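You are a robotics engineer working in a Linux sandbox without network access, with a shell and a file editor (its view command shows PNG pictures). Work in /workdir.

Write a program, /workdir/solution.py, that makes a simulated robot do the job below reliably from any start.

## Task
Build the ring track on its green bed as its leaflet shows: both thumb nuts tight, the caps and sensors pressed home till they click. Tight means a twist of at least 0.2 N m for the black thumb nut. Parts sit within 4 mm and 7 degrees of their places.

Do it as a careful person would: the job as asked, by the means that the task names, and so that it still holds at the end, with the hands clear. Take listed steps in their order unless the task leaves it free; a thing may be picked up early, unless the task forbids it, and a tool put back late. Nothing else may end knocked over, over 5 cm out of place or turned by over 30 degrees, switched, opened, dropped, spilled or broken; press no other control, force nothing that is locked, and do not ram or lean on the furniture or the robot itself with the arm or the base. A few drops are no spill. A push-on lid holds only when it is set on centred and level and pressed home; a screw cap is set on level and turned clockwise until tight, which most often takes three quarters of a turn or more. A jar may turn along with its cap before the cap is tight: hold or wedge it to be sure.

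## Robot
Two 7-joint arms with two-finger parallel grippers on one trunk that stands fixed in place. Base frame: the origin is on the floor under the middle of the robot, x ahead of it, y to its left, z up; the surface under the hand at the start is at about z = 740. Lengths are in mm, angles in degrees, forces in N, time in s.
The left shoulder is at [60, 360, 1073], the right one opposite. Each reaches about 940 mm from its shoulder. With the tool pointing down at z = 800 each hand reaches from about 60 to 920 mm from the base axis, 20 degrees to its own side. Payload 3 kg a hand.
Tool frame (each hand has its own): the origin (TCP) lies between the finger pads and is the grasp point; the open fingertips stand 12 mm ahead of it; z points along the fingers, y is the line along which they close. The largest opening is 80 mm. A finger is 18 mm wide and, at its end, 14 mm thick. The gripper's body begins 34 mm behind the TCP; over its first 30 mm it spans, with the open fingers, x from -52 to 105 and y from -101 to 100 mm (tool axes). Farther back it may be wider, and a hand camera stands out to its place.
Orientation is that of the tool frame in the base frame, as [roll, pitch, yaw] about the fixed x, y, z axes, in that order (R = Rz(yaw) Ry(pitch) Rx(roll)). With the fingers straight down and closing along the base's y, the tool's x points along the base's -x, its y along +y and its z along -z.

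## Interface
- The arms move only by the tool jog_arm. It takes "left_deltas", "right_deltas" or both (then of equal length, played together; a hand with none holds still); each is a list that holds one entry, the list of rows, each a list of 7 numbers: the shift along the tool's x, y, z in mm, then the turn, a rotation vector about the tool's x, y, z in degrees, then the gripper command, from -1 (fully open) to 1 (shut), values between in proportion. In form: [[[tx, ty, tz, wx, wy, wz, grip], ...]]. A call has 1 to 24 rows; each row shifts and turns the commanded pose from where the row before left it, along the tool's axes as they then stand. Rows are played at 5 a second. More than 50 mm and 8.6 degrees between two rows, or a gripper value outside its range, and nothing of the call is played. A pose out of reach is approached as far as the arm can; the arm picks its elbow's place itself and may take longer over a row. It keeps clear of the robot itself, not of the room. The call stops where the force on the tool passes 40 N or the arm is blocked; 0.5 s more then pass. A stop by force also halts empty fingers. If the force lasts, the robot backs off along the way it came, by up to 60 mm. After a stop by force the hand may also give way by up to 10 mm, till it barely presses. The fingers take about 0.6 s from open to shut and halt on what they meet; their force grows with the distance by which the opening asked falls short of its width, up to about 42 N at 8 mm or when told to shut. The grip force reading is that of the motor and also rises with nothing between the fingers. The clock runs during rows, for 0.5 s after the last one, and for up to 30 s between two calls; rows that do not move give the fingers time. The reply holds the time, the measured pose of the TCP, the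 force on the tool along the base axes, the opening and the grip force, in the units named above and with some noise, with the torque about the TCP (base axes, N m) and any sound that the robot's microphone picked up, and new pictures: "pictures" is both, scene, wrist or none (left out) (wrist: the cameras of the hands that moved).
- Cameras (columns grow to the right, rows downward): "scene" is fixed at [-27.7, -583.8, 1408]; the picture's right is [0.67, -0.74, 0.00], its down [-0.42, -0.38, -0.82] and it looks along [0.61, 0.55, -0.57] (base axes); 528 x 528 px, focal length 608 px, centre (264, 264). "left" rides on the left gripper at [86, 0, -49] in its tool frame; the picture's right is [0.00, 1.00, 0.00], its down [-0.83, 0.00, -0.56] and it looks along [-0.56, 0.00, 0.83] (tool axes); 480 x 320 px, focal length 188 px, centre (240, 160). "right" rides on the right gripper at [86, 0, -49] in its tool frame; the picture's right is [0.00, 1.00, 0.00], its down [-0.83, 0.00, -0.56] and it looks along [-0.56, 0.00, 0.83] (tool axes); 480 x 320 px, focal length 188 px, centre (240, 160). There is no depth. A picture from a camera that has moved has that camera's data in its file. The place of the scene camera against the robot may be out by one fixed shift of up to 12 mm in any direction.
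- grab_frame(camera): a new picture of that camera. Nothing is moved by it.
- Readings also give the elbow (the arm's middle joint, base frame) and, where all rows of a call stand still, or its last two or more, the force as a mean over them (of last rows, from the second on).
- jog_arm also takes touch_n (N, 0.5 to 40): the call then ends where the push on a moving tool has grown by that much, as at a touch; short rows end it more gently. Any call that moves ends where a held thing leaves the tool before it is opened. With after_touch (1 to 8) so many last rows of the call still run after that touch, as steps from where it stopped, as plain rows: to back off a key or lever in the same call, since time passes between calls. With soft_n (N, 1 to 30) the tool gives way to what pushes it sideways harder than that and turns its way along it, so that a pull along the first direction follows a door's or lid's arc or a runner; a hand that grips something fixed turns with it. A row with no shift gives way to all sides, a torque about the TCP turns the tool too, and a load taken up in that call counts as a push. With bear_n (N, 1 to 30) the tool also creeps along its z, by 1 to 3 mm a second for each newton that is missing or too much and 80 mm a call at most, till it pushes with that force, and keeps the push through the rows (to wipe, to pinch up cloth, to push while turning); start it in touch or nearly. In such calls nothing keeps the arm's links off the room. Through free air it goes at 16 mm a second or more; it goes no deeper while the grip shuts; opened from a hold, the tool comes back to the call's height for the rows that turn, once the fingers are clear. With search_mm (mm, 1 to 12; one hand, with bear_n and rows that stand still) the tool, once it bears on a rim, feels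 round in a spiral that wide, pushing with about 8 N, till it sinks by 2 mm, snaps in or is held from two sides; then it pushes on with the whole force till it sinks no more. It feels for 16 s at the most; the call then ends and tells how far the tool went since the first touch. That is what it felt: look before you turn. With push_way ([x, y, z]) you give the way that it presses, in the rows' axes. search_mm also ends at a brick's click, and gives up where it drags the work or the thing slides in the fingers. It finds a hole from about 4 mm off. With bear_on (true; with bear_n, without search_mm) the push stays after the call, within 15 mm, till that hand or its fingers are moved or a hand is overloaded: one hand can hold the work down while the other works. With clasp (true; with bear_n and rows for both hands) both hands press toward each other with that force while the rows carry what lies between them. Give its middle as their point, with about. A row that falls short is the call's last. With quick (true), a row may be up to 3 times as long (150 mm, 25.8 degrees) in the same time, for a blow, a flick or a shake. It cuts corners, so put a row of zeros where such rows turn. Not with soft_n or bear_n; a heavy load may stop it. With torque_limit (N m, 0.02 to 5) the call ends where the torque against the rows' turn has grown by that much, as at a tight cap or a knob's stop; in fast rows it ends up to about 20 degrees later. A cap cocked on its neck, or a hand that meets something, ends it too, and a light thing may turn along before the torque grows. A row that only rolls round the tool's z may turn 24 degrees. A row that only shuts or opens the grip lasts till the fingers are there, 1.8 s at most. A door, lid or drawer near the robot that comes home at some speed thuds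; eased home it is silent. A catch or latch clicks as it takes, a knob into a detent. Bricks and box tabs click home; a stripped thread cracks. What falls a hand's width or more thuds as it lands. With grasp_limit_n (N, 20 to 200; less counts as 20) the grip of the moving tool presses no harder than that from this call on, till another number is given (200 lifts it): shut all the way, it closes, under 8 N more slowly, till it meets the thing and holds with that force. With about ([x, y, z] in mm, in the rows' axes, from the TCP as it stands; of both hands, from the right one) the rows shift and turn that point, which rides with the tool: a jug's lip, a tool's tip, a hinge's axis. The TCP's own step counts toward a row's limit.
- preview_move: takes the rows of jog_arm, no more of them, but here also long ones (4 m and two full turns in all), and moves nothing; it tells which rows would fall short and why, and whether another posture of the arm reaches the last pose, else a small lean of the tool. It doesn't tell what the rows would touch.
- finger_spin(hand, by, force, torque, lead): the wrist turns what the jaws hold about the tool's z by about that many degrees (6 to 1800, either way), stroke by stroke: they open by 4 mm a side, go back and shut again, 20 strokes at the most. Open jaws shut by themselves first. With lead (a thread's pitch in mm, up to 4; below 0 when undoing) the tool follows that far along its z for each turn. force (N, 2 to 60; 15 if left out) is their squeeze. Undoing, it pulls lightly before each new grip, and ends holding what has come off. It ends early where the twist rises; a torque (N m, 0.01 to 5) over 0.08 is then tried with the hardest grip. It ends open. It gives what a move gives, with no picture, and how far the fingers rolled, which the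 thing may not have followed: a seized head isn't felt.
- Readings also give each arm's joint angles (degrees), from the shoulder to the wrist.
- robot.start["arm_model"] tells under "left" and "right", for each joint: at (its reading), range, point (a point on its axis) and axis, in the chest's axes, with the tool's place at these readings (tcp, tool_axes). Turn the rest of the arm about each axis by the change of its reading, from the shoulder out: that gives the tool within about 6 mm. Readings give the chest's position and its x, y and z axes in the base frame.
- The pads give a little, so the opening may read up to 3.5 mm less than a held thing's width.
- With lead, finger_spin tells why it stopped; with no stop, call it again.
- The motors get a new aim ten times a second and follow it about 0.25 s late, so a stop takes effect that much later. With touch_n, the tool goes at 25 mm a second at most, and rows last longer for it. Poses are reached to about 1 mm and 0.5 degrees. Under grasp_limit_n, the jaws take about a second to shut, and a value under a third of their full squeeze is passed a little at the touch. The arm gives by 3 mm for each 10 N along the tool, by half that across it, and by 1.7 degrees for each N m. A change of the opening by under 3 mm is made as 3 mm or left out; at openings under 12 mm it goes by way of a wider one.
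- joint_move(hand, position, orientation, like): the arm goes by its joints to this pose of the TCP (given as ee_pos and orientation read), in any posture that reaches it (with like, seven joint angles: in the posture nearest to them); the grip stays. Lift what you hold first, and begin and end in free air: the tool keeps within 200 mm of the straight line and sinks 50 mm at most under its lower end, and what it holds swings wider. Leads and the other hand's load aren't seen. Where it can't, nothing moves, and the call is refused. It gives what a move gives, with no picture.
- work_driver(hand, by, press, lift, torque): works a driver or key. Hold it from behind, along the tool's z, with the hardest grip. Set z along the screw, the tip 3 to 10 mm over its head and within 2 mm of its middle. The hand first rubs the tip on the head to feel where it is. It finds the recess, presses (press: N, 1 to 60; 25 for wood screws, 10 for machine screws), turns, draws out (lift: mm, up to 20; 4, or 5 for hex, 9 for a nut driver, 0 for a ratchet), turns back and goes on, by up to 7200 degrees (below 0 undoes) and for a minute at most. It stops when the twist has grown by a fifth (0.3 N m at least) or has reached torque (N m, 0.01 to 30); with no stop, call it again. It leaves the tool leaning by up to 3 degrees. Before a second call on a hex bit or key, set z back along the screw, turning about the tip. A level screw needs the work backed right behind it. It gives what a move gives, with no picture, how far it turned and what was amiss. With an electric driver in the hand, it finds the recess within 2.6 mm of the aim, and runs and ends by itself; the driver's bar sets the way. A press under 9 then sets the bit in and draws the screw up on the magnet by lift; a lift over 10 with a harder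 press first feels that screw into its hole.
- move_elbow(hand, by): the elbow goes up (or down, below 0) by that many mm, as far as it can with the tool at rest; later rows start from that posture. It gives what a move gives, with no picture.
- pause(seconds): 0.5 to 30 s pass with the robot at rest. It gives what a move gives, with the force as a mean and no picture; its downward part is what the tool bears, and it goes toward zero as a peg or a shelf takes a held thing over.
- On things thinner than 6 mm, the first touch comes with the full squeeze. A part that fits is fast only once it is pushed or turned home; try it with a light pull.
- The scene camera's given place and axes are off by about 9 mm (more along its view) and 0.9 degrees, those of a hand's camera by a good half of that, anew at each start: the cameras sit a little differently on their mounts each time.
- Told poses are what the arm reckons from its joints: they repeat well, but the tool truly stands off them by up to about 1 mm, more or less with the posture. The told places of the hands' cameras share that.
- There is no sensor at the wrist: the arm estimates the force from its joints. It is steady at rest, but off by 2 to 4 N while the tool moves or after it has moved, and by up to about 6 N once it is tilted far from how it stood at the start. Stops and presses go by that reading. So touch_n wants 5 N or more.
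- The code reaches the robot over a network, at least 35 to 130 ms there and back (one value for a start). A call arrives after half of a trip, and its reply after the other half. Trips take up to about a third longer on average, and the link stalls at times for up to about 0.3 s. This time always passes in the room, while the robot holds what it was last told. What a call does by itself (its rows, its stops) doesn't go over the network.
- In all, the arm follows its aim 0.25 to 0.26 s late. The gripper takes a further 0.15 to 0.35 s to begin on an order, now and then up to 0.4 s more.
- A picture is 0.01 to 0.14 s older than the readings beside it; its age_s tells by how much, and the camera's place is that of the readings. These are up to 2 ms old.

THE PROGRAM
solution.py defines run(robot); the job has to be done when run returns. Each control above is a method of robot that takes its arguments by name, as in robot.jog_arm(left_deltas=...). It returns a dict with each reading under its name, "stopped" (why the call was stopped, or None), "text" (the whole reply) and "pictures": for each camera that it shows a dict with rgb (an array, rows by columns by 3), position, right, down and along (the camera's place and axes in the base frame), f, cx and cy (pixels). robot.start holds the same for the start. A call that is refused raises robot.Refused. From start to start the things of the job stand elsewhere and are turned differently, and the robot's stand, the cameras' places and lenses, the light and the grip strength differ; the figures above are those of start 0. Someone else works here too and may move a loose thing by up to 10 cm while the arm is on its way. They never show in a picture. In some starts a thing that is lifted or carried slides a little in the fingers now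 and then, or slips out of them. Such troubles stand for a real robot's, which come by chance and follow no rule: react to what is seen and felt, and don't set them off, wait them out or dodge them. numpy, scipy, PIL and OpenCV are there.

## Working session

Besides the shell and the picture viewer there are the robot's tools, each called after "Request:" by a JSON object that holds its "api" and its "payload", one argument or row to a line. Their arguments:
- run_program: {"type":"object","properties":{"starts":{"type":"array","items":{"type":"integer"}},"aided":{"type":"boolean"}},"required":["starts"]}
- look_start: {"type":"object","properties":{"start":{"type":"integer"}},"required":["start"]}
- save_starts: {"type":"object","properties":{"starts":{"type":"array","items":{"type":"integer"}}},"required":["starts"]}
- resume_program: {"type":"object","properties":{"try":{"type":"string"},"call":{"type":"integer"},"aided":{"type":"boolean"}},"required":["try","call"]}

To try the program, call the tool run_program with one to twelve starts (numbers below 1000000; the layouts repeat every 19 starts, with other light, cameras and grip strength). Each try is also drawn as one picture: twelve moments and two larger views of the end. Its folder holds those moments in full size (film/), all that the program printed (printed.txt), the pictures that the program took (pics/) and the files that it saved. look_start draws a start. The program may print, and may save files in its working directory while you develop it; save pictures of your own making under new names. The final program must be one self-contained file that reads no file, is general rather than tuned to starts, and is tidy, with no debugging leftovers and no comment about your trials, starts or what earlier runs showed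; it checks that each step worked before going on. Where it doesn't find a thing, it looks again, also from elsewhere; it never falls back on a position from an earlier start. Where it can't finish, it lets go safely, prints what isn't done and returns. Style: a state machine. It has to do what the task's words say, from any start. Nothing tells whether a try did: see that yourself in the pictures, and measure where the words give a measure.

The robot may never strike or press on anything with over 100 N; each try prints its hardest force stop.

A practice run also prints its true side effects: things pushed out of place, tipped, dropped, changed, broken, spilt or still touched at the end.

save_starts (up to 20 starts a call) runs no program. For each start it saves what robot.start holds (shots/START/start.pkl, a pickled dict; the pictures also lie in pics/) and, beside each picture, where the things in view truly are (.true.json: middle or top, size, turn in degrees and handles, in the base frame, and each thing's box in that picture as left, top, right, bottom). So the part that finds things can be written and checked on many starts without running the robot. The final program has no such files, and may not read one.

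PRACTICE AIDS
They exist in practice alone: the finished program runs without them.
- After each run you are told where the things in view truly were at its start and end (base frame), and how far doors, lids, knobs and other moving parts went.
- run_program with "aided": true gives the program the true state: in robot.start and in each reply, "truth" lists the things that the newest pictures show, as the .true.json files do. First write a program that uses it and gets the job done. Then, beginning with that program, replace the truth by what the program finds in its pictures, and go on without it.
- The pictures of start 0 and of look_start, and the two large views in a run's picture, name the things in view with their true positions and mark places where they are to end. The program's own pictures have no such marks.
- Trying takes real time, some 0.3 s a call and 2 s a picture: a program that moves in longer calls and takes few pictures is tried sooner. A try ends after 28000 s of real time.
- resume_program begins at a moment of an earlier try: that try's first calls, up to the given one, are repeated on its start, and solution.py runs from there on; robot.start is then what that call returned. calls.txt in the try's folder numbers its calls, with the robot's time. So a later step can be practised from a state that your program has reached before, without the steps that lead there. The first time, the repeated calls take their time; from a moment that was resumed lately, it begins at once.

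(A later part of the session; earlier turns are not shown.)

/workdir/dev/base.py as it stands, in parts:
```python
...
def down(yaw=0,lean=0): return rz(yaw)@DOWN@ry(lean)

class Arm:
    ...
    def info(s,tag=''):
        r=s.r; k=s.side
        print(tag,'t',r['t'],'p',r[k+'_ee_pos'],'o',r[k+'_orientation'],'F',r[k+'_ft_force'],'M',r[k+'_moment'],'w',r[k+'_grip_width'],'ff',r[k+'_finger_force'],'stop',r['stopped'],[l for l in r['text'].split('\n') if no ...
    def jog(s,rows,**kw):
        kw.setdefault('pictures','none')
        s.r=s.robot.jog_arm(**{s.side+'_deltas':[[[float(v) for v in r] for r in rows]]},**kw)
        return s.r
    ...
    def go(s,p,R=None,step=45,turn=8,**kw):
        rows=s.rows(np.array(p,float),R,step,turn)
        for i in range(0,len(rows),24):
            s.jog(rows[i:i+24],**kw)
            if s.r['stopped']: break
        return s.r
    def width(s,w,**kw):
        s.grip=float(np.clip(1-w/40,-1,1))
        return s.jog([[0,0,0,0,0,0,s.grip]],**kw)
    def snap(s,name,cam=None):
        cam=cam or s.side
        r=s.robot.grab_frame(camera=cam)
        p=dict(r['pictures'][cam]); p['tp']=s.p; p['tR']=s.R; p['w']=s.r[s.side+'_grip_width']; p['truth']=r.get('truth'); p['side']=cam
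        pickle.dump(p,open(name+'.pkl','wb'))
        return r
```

```bash
cd /workdir/runs/003_start6; ls -R . | head -70; cut -c1-600 printed.txt; cat calls.txt | cut -c1-300
```

```text
.:
a0.pkl
a1.pkl
calls.txt
film
film.png
pics
printed.txt
sc.pkl
solution.py

./film:
00_0s.png
01_0s.png
02_0s.png
03_4s.png
04_4s.png
05_4s.png
06_4s.png
07_4s.png
08_4s.png
09_8s.png
10_8s.png
11_8s.png

./pics:
000_left.json
000_left.png
000_right.json
000_right.png
000_scene.json
000_scene.png
003_scene.json
003_scene.png
005_left.json
005_left.png
007_left.json
007_left.png
/workdir/runs/003_start6 ['.link', 'solution.py', 'printed.txt', 'pics'] True ['Refused', '__class__', '__copy__', '__deepcopy__', '__delattr__', '__dict__', '__dir__', '__doc__', '__eq__', '__firstlineno__', '__format__', '__ge__', '__getattr__', '__getattribute__', '__getstate__', '__gt__', '__hash__', '__init__', '__init_subclass__', '__le__', '__lt__', '__module__', '__ne__', '__new__', '__reduce__', '__reduce_ex__', '__repr__', '__setattr__', '__sizeof__', '__static_attributes__', '__str__', '__subclasshook__', '__weakref__', '_answer', '_n', 'start']
 t 2.6 p [400.8, -400.1, 1050.3] o [180.0, 0.0, -180.0] F [1.6, -0.3, 0.4] M [0.01, 0.18, -0.01] w 80.1 ff 0.1 stop None ["right joints allow a turn about the tool's z of: [180.0, -260.0]"]
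 t 4.0 p [529.5, 319.4, 1052.2] o [-180.0, 0.2, 179.1] F [0.8, -5.3, -1.2] M [0.13, 0.09, -0.08] w 80.1 ff 0.1 stop stopped in row 5 (left hand): the force on the tool passed its limit at 59 N (the readings are from after the stop); the commanded pose is now the measured one ["left joints allow a turn about the tool's z of: [220.0, -120.0]", 'stops so far: 1, the hardest at 59 N', 'stopped in row 5 (left hand): the force on the tool passed its limit at 59 N (the readings are from after the stop); the commanded pose is now the measured one']
dict_keys(['stopped', 'text', 'taken', 'truth', 'pictures'])
taken
[{'name': 'leaf spring', 'centre': [474.0, -136.0, 780.0], 'size': [3.0, 30.0, 68.0], 'yaw': -90.0, 'tilt': 3, 'foot_top_z': [746.0, 814.0]}, {'name': 'leaf spring', 'centre': [522.0, -140.0, 780.0], 'size': [3.0, 30.0, 68.0], 'yaw': -90.0, 'tilt': 3, 'foot_top_z': [746.0, 814.0]}, {'name': 'magnet coil', 'centre': [393.0, -149.0, 760.0], 'size': [38.0, 38.0, 40.0], 'yaw': 26.0, 'tilt': 0, 'foot_top_z': [740.0, 780.0]}, {'name': 'balance weight', 'centre': [384.0, -229.0, 749.0], 'size': [30.0, 29.0, 18.0], 'yaw': 129.0, 'tilt': 0, 'foot_top_z': [740.0, 758.0]}, {'name': 'balance weight', 'cen
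 t 6.1 p [602.0, 46.2, 1001.2] o [179.9, 24.7, -179.5] F [0.2, 0.2, -0.3] M [0.13, 0.11, 0.06] w 80.1 ff 0.0 stop None ["left joints allow a turn about the tool's z of: [280.0, -60.0]", 'stops so far: 1, the hardest at 59 N']
[{'name': 'leaf spring', 'centre': [474.0, -136.0, 780.0], 'size': [3.0, 30.0, 68.0], 'yaw': -90.0, 'tilt': 3, 'foot_top_z': [746.0, 814.0]}, {'name': 'leaf spring', 'centre': [522.0, -140.0, 780.0], 'size': [3.0, 30.0, 68.0], 'yaw': -90.0, 'tilt': 3, 'foot_top_z': [746.0, 814.0]}, {'name': 'magnet coil', 'centre': [393.0, -149.0, 760.0], 'size': [38.0, 38.0, 40.0], 'yaw': 26.0, 'tilt': 0, 'foot_top_z': [740.0, 780.0]}, {'name': 'balance weight', 'centre': [384.0, -229.0, 749.0], 'size': [30.0, 29.0, 18.0], 'yaw': 129.0, 'tilt': 0, 'foot_top_z': [740.0, 758.0]}, {'name': 'balance weight', 'cen
 t 7.4 p [681.0, 45.5, 951.8] o [-179.8, 25.2, -179.9] F [2.3, -1.2, 0.7] M [-0.04, 0.3, 0.13] w 80.1 ff 0.0 stop None ["left joints allow a turn about the tool's z of: [280.0, -120.0]", 'stops so far: 1, the hardest at 59 N']
1 2.6 s jog_arm
2 4.0 s jog_arm
3 4.1 s grab_frame
4 6.1 s jog_arm
5 6.3 s grab_frame
6 7.4 s jog_arm
7 7.5 s grab_frame
```

View /workdir/runs/003_start6/film.png

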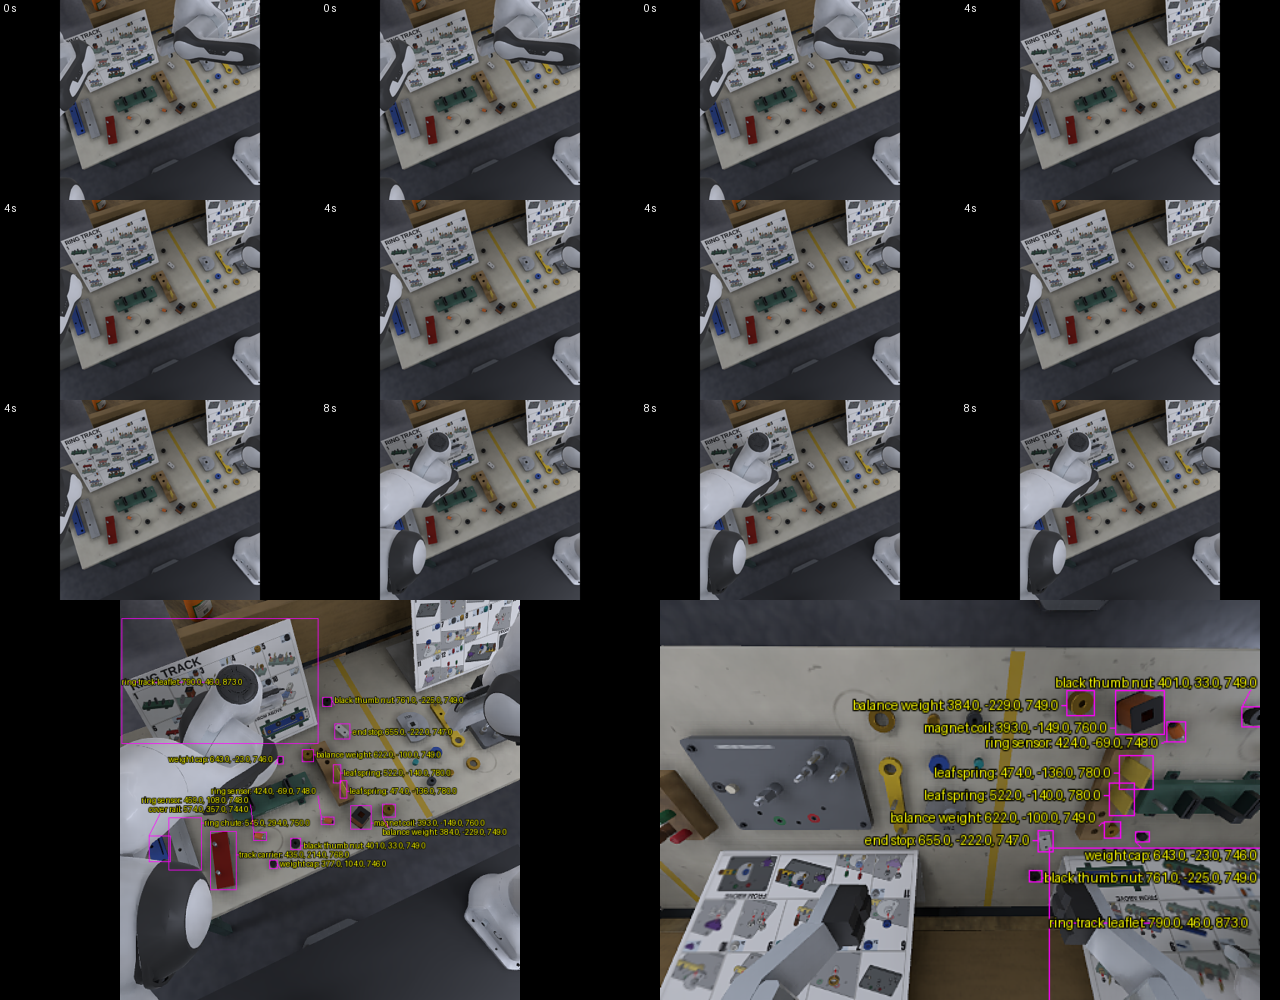

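```bash
cd /workdir; cat > show.py <<'E'
import sys,pickle,cv2,numpy as np
# usage: show.py out scale cols files...
out=sys.argv[1]; sc=float(sys.argv[2]); cols=int(sys.argv[3])
ims=[]
for f in sys.argv[4:]:
    if f.endswith('.pkl'): im=pickle.load(open(f,'rb'))['rgb'][:,:,::-1]
    else: im=cv2.imread(f)
    if im.shape[0]==320: im=im[::-1,::-1]
    im=cv2.resize(np.ascontiguousarray(im),None,fx=sc,fy=sc,interpolation=cv2.INTER_CUBIC)
    cv2.putText(im,f.split('/')[-1][:-4] if not f.startswith('shots') else f.split('/')[1],(5,18),0,0.6,(0,0,255),2)
    ims.append(im)
h=max(i.shape[0] for i in ims); w=max(i.shape[1] for i in ims)
ims=[cv2.copyMakeBorder(i,0,h-i.shape[0],0,w-i.shape[1],0) for i in ims]
while len(ims)%cols: ims.append(np.zeros_like(ims[0]))
cv2.imwrite('v/'+out+'.png',np.vstack([np.hstack(ims[i:i+cols]) for i in range(0,len(ims),cols)]))
E
python3 show.py a 2.5 1 runs/003_start6/a0.pkl runs/003_start6/a1.pkl; python3 show.py b 1 4 shots/{0,1,2,3,4,5,6,7,8,9,10,11}/pics/000_left.png
```

```text
(no output)
```

View /workdir/v/a.png

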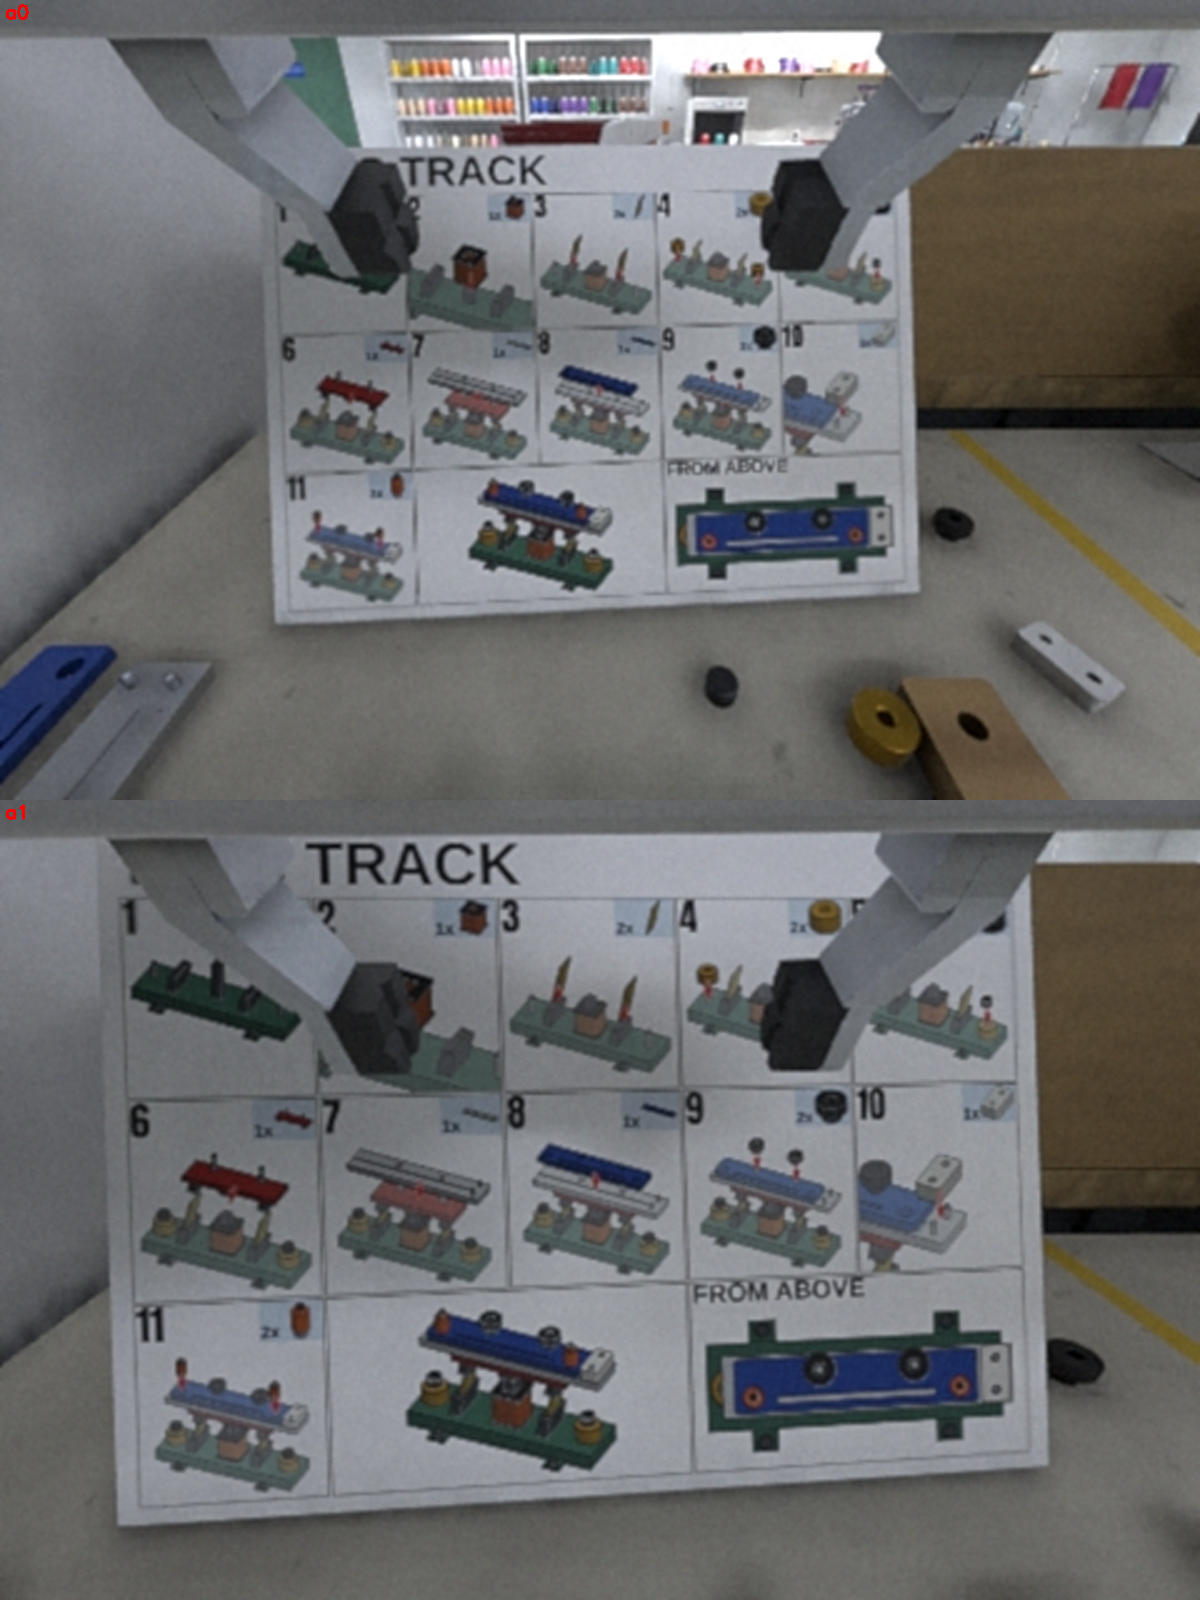

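View /workdir/v/b.png

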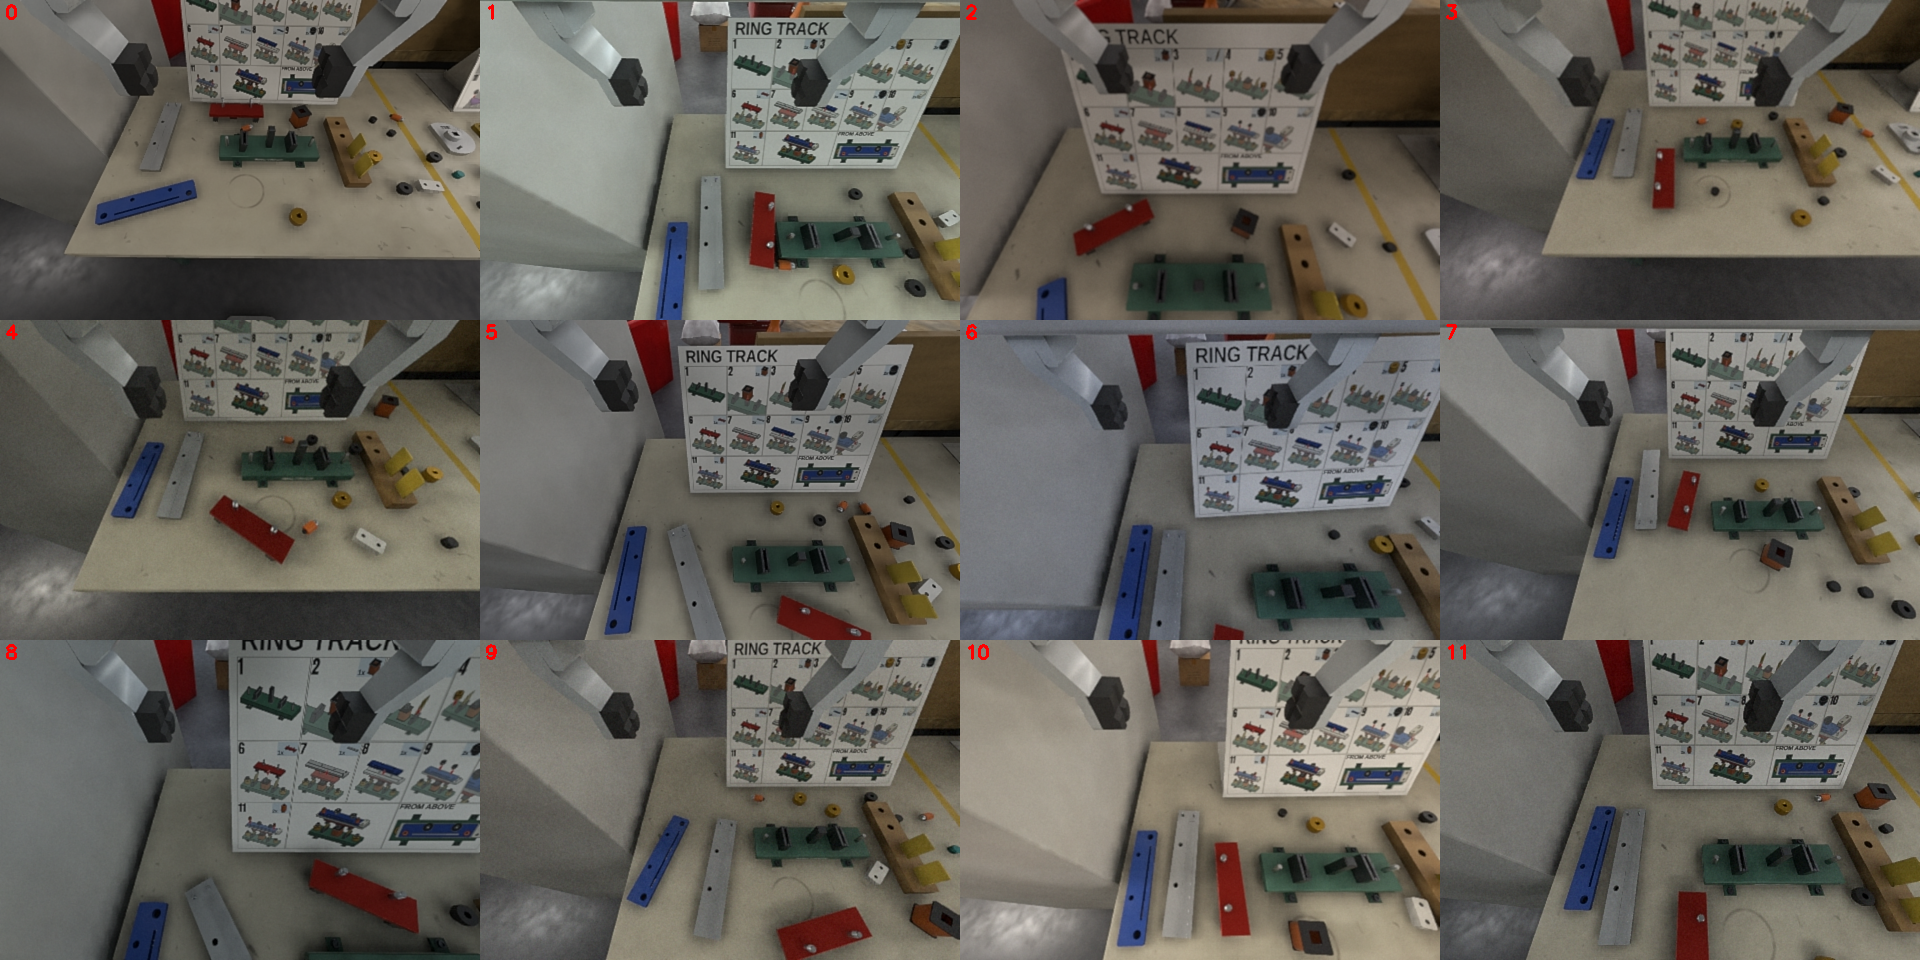

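```bash
cd /workdir; cat >> dev/base.py <<'E'
CAM=np.array([86,0,-49.]); ALONG=np.array([-0.5616,0,0.8274])
def view(A,target,dist,yaw,lean,name):
    R=down(yaw,lean); c=np.array(target,float)-dist*(R@ALONG)
    A.go(c-R@CAM,R); A.jog([[0,0,0,0,0,0,A.grip]]); A.info(name); A.snap(name)
E
cat dev/base.py > solution.py; cat >> solution.py <<'E'

def run(robot):
    L=Arm(robot,'left'); R=Arm(robot,'right')
    R.go([450,-400,1060]); R.info()
    # start 4: leaflet foot near x=805, middle y=146; bed near (640,146)
    L.go([650,146,1000])
    for i,(y,h) in enumerate([(250,200),(146,200),(40,200),(40,120),(146,120),(250,120)]):
        view(L,[805+h*.45,y,740+h*.89],128,0,-29,f'l{i}')
    for i,y in enumerate([270,160,30]):
        view(L,[805+70*.45,y,740+70*.89],128,0,-22,f'm{i}')
    L.go([640,146,920],down())
    k=0
    for yaw in (0,-45,-90,-135):
        for y in ((220,146,70) if k%2==0 else (70,146,220)):
            view(L,[640,y,760],165,yaw,0,f'b{-yaw}_{y}')
        k+=1
    L.go([640,146,920],down(-45))
    for yaw in (45,90):
        for y in ((220,146,70) if k%2==0 else (70,146,220)):
            view(L,[640,y,760],165,yaw,0,f'c{yaw}_{y}')
        k+=1
    L.go([640,146,920],down())
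    view(L,[640,146,770],175,0,-25,'d0')
    L.go([640,146,920],down())
    for w in (80,60,40,20,0):
        L.width(w); L.jog([[0,0,0,0,0,0,L.grip]]*2); L.info(); L.snap(f'w{w}')
E
```

```text
(no output)
```

Request:
{"api": "run_program", "payload": {
  "starts": [4],
  "aided": true
}}

```text
start 4: the program ran to its end; ended at 93 s after 105 calls; force stops 0; side effects: none; picture: runs/004_start4/film.png
truly, at the start (base frame, mm): leaf spring middle [574.0, -36.0, 780.0], turned -90.0 degrees; leaf spring middle [622.0, -40.0, 780.0], turned -90.0 degrees; magnet coil middle [835.0, -129.0, 760.0], turned 67.0 degrees; balance weight middle [563.0, 67.0, 749.0], turned -178.0 degrees; balance weight middle [621.0, -135.0, 749.0], turned -97.0 degrees; track carrier middle [508.0, 239.0, 768.0], turned -126.0 degrees; ring chute middle [639.0, 372.0, 750.0], turned -5.0 degrees; cover rail middle [625.0, 459.0, 744.0], turned -5.0 degrees; end stop middle [487.0, 45.0, 747.0], turned 141.0 degrees; weight cap middle [634.0, -84.0, 746.0], turned 28.0 degrees; weight cap middle [485.0, -88.0, 746.0], turned -113.0 degrees; black thumb nut middle [719.0, 88.0, 749.0], turned -15.0 degrees; black thumb nut middle [690.0, -2.0, 749.0], turned 32.0 degrees; ring sensor middle [511.0, 135.0, 748.0], turned -56.0 degrees; ring sensor middle [723.0, 144.0, 748.0], turned 75.0 degrees; roller cap middle [579.0, -267.0, 746.0], turned -90.0 degrees
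truly, at the end (base frame, mm): leaf spring middle [574.0, -36.0, 780.0], turned -90.0 degrees; leaf spring middle [622.0, -40.0, 780.0], turned -90.0 degrees; magnet coil middle [835.0, -129.0, 760.0], turned 67.0 degrees; balance weight middle [563.0, 67.0, 749.0], turned -178.0 degrees; balance weight middle [621.0, -135.0, 749.0], turned -97.0 degrees; track carrier middle [508.0, 239.0, 768.0], turned -126.0 degrees; ring chute middle [639.0, 372.0, 750.0], turned -5.0 degrees; cover rail middle [625.0, 459.0, 744.0], turned -5.0 degrees; end stop middle [487.0, 45.0, 747.0], turned 141.0 degrees; weight cap middle [634.0, -84.0, 746.0], turned 28.0 degrees; weight cap middle [485.0, -88.0, 746.0], turned -113.0 degrees; black thumb nut middle [719.0, 88.0, 749.0], turned -15.0 degrees; black thumb nut middle [690.0, -2.0, 749.0], turned 32.0 degrees; ring sensor middle [511.0, 135.0, 748.0], turned -56.0 degrees; ring sensor middle [723.0, 144.0, 748.0], turned 75.0 degrees; ring track leaflet middle [896.0, 189.0, 873.0], turned -89.0 degrees
0.0, -270.0]"]
b135_220 t 55.7 p [644.4, 224.5, 846.9] o [179.6, 0.0, 45.3] F [-0.5, 2.0, 2.2] M [-0.13, 0.04, 0.09] w 80.0 ff 0.0 stop None ["left joints allow a turn about the tool's z of: [120.0, -280.0]"]
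c45_220 t 62.8 p [635.4, 215.2, 847.0] o [179.6, 0.1, -135.1] F [1.1, 2.3, 1.3] M [-0.2, 0.08, 0.24] w 80.0 ff 0.0 stop None ["left joints allow a turn about the tool's z of: [300.0, -90.0]"]
c45_146 t 66.3 p [634.9, 141.3, 848.3] o [-179.8, -0.3, -135.1] F [1.0, 0.0, 0.9] M [0.11, 0.07, -0.02] w 80.0 ff 0.0 stop None ["left joints allow a turn about the tool's z of: [310.0, -90.0]"]
c45_70 t 68.4 p [635.9, 65.2, 847.9] o [-179.9, 0.2, -135.0] F [-0.1, 0.9, 2.2] M [-0.13, 0.06, -0.04] w 80.0 ff 0.2 stop None ["left joints allow a turn about the tool's z of: [310.0, -80.0]"]
c90_70 t 71.1 p [639.5, 63.2, 846.8] o [-179.9, 0.0, -89.8] F [-0.2, 0.5, 2.2] M [0.02, 0.09, -0.05] w 80.0 ff 0.0 stop None ["left joints allow a turn about the tool's z of: [360.0, -30.0]"]
c90_146 t 73.1 p [640.6, 139.6, 847.4] o [179.9, 0.1, -90.0] F [0.5, -1.1, 2.3] M [0.17, -0.02, 0.13] w 80.0 ff 0.0 stop None ["left joints allow a turn about the tool's z of: [350.0, -40.0]"]
c90_220 t 75.1 p [640.0, 213.6, 847.6] o [179.9, -0.1, -90.0] F [1.8, 0.7, 0.9] M [-0.2, 0.06, 0.03] w 80.0 ff 0.1 stop None ["left joints allow a turn about the tool's z of: [350.0, -50.0]"]
d0 t 80.5 p [588.6, 145.4, 851.6] o [-179.8, 24.8, 179.9] F [0.7, -0.6, 2.9] M [0.04, 0.11, 0.22] w 80.0 ff 0.1 stop None ["left joints allow a turn about the tool's z of: [290.0, -140.0]"]
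 t 83.9 p [639.5, 146.0, 920.0] o [179.8, 0.1, -179.8] F [0.7, 0.2, 1.4] M [-0.15, 0.0, -0.05] w 80.0 ff 0.0 stop None ["left joints allow a turn about the tool's z of: [260.0, -100.0]"]
 t 86.2 p [639.5, 146.0, 920.0] o [179.8, 0.1, -179.8] F [0.6, 0.3, 1.4] M [-0.15, -0.01, -0.05] w 60.2 ff 0.0 stop None ["left joints allow a turn about the tool's z of: [260.0, -100.0]"]
 t 88.6 p [639.5, 146.0, 920.0] o [179.8, 0.1, -179.8] F [0.7, 0.4, 1.5] M [-0.16, -0.01, -0.05] w 40.0 ff 0.0 stop None ["left joints allow a turn about the tool's z of: [260.0, -100.0]"]
 t 90.8 p [639.5, 146.0, 920.0] o [179.8, 0.1, -179.8] F [0.6, 0.4, 1.4] M [-0.16, -0.02, -0.04] w 19.8 ff 0.0 stop None ["left joints allow a turn about the tool's z of: [260.0, -100.0]"]
 t 93.1 p [639.5, 146.0, 920.0] o [179.8, 0.1, -179.8] F [0.5, 0.2, 1.6] M [-0.14, -0.02, -0.05] w 0.0 ff 28.2 stop None ["left joints allow a turn about the tool's z of: [260.0, -100.0]"]
```

```bash
cd /workdir; R=runs/004_start4; python3 show.py a 2 2 $R/{l0,l2,l3,l5,m0,m2}.pkl;  python3 show.py b 2 2 $R/{b0_146,d0,b45_70,b90_146,c90_220,c45_220}.pkl
```

```text
(no output)
```

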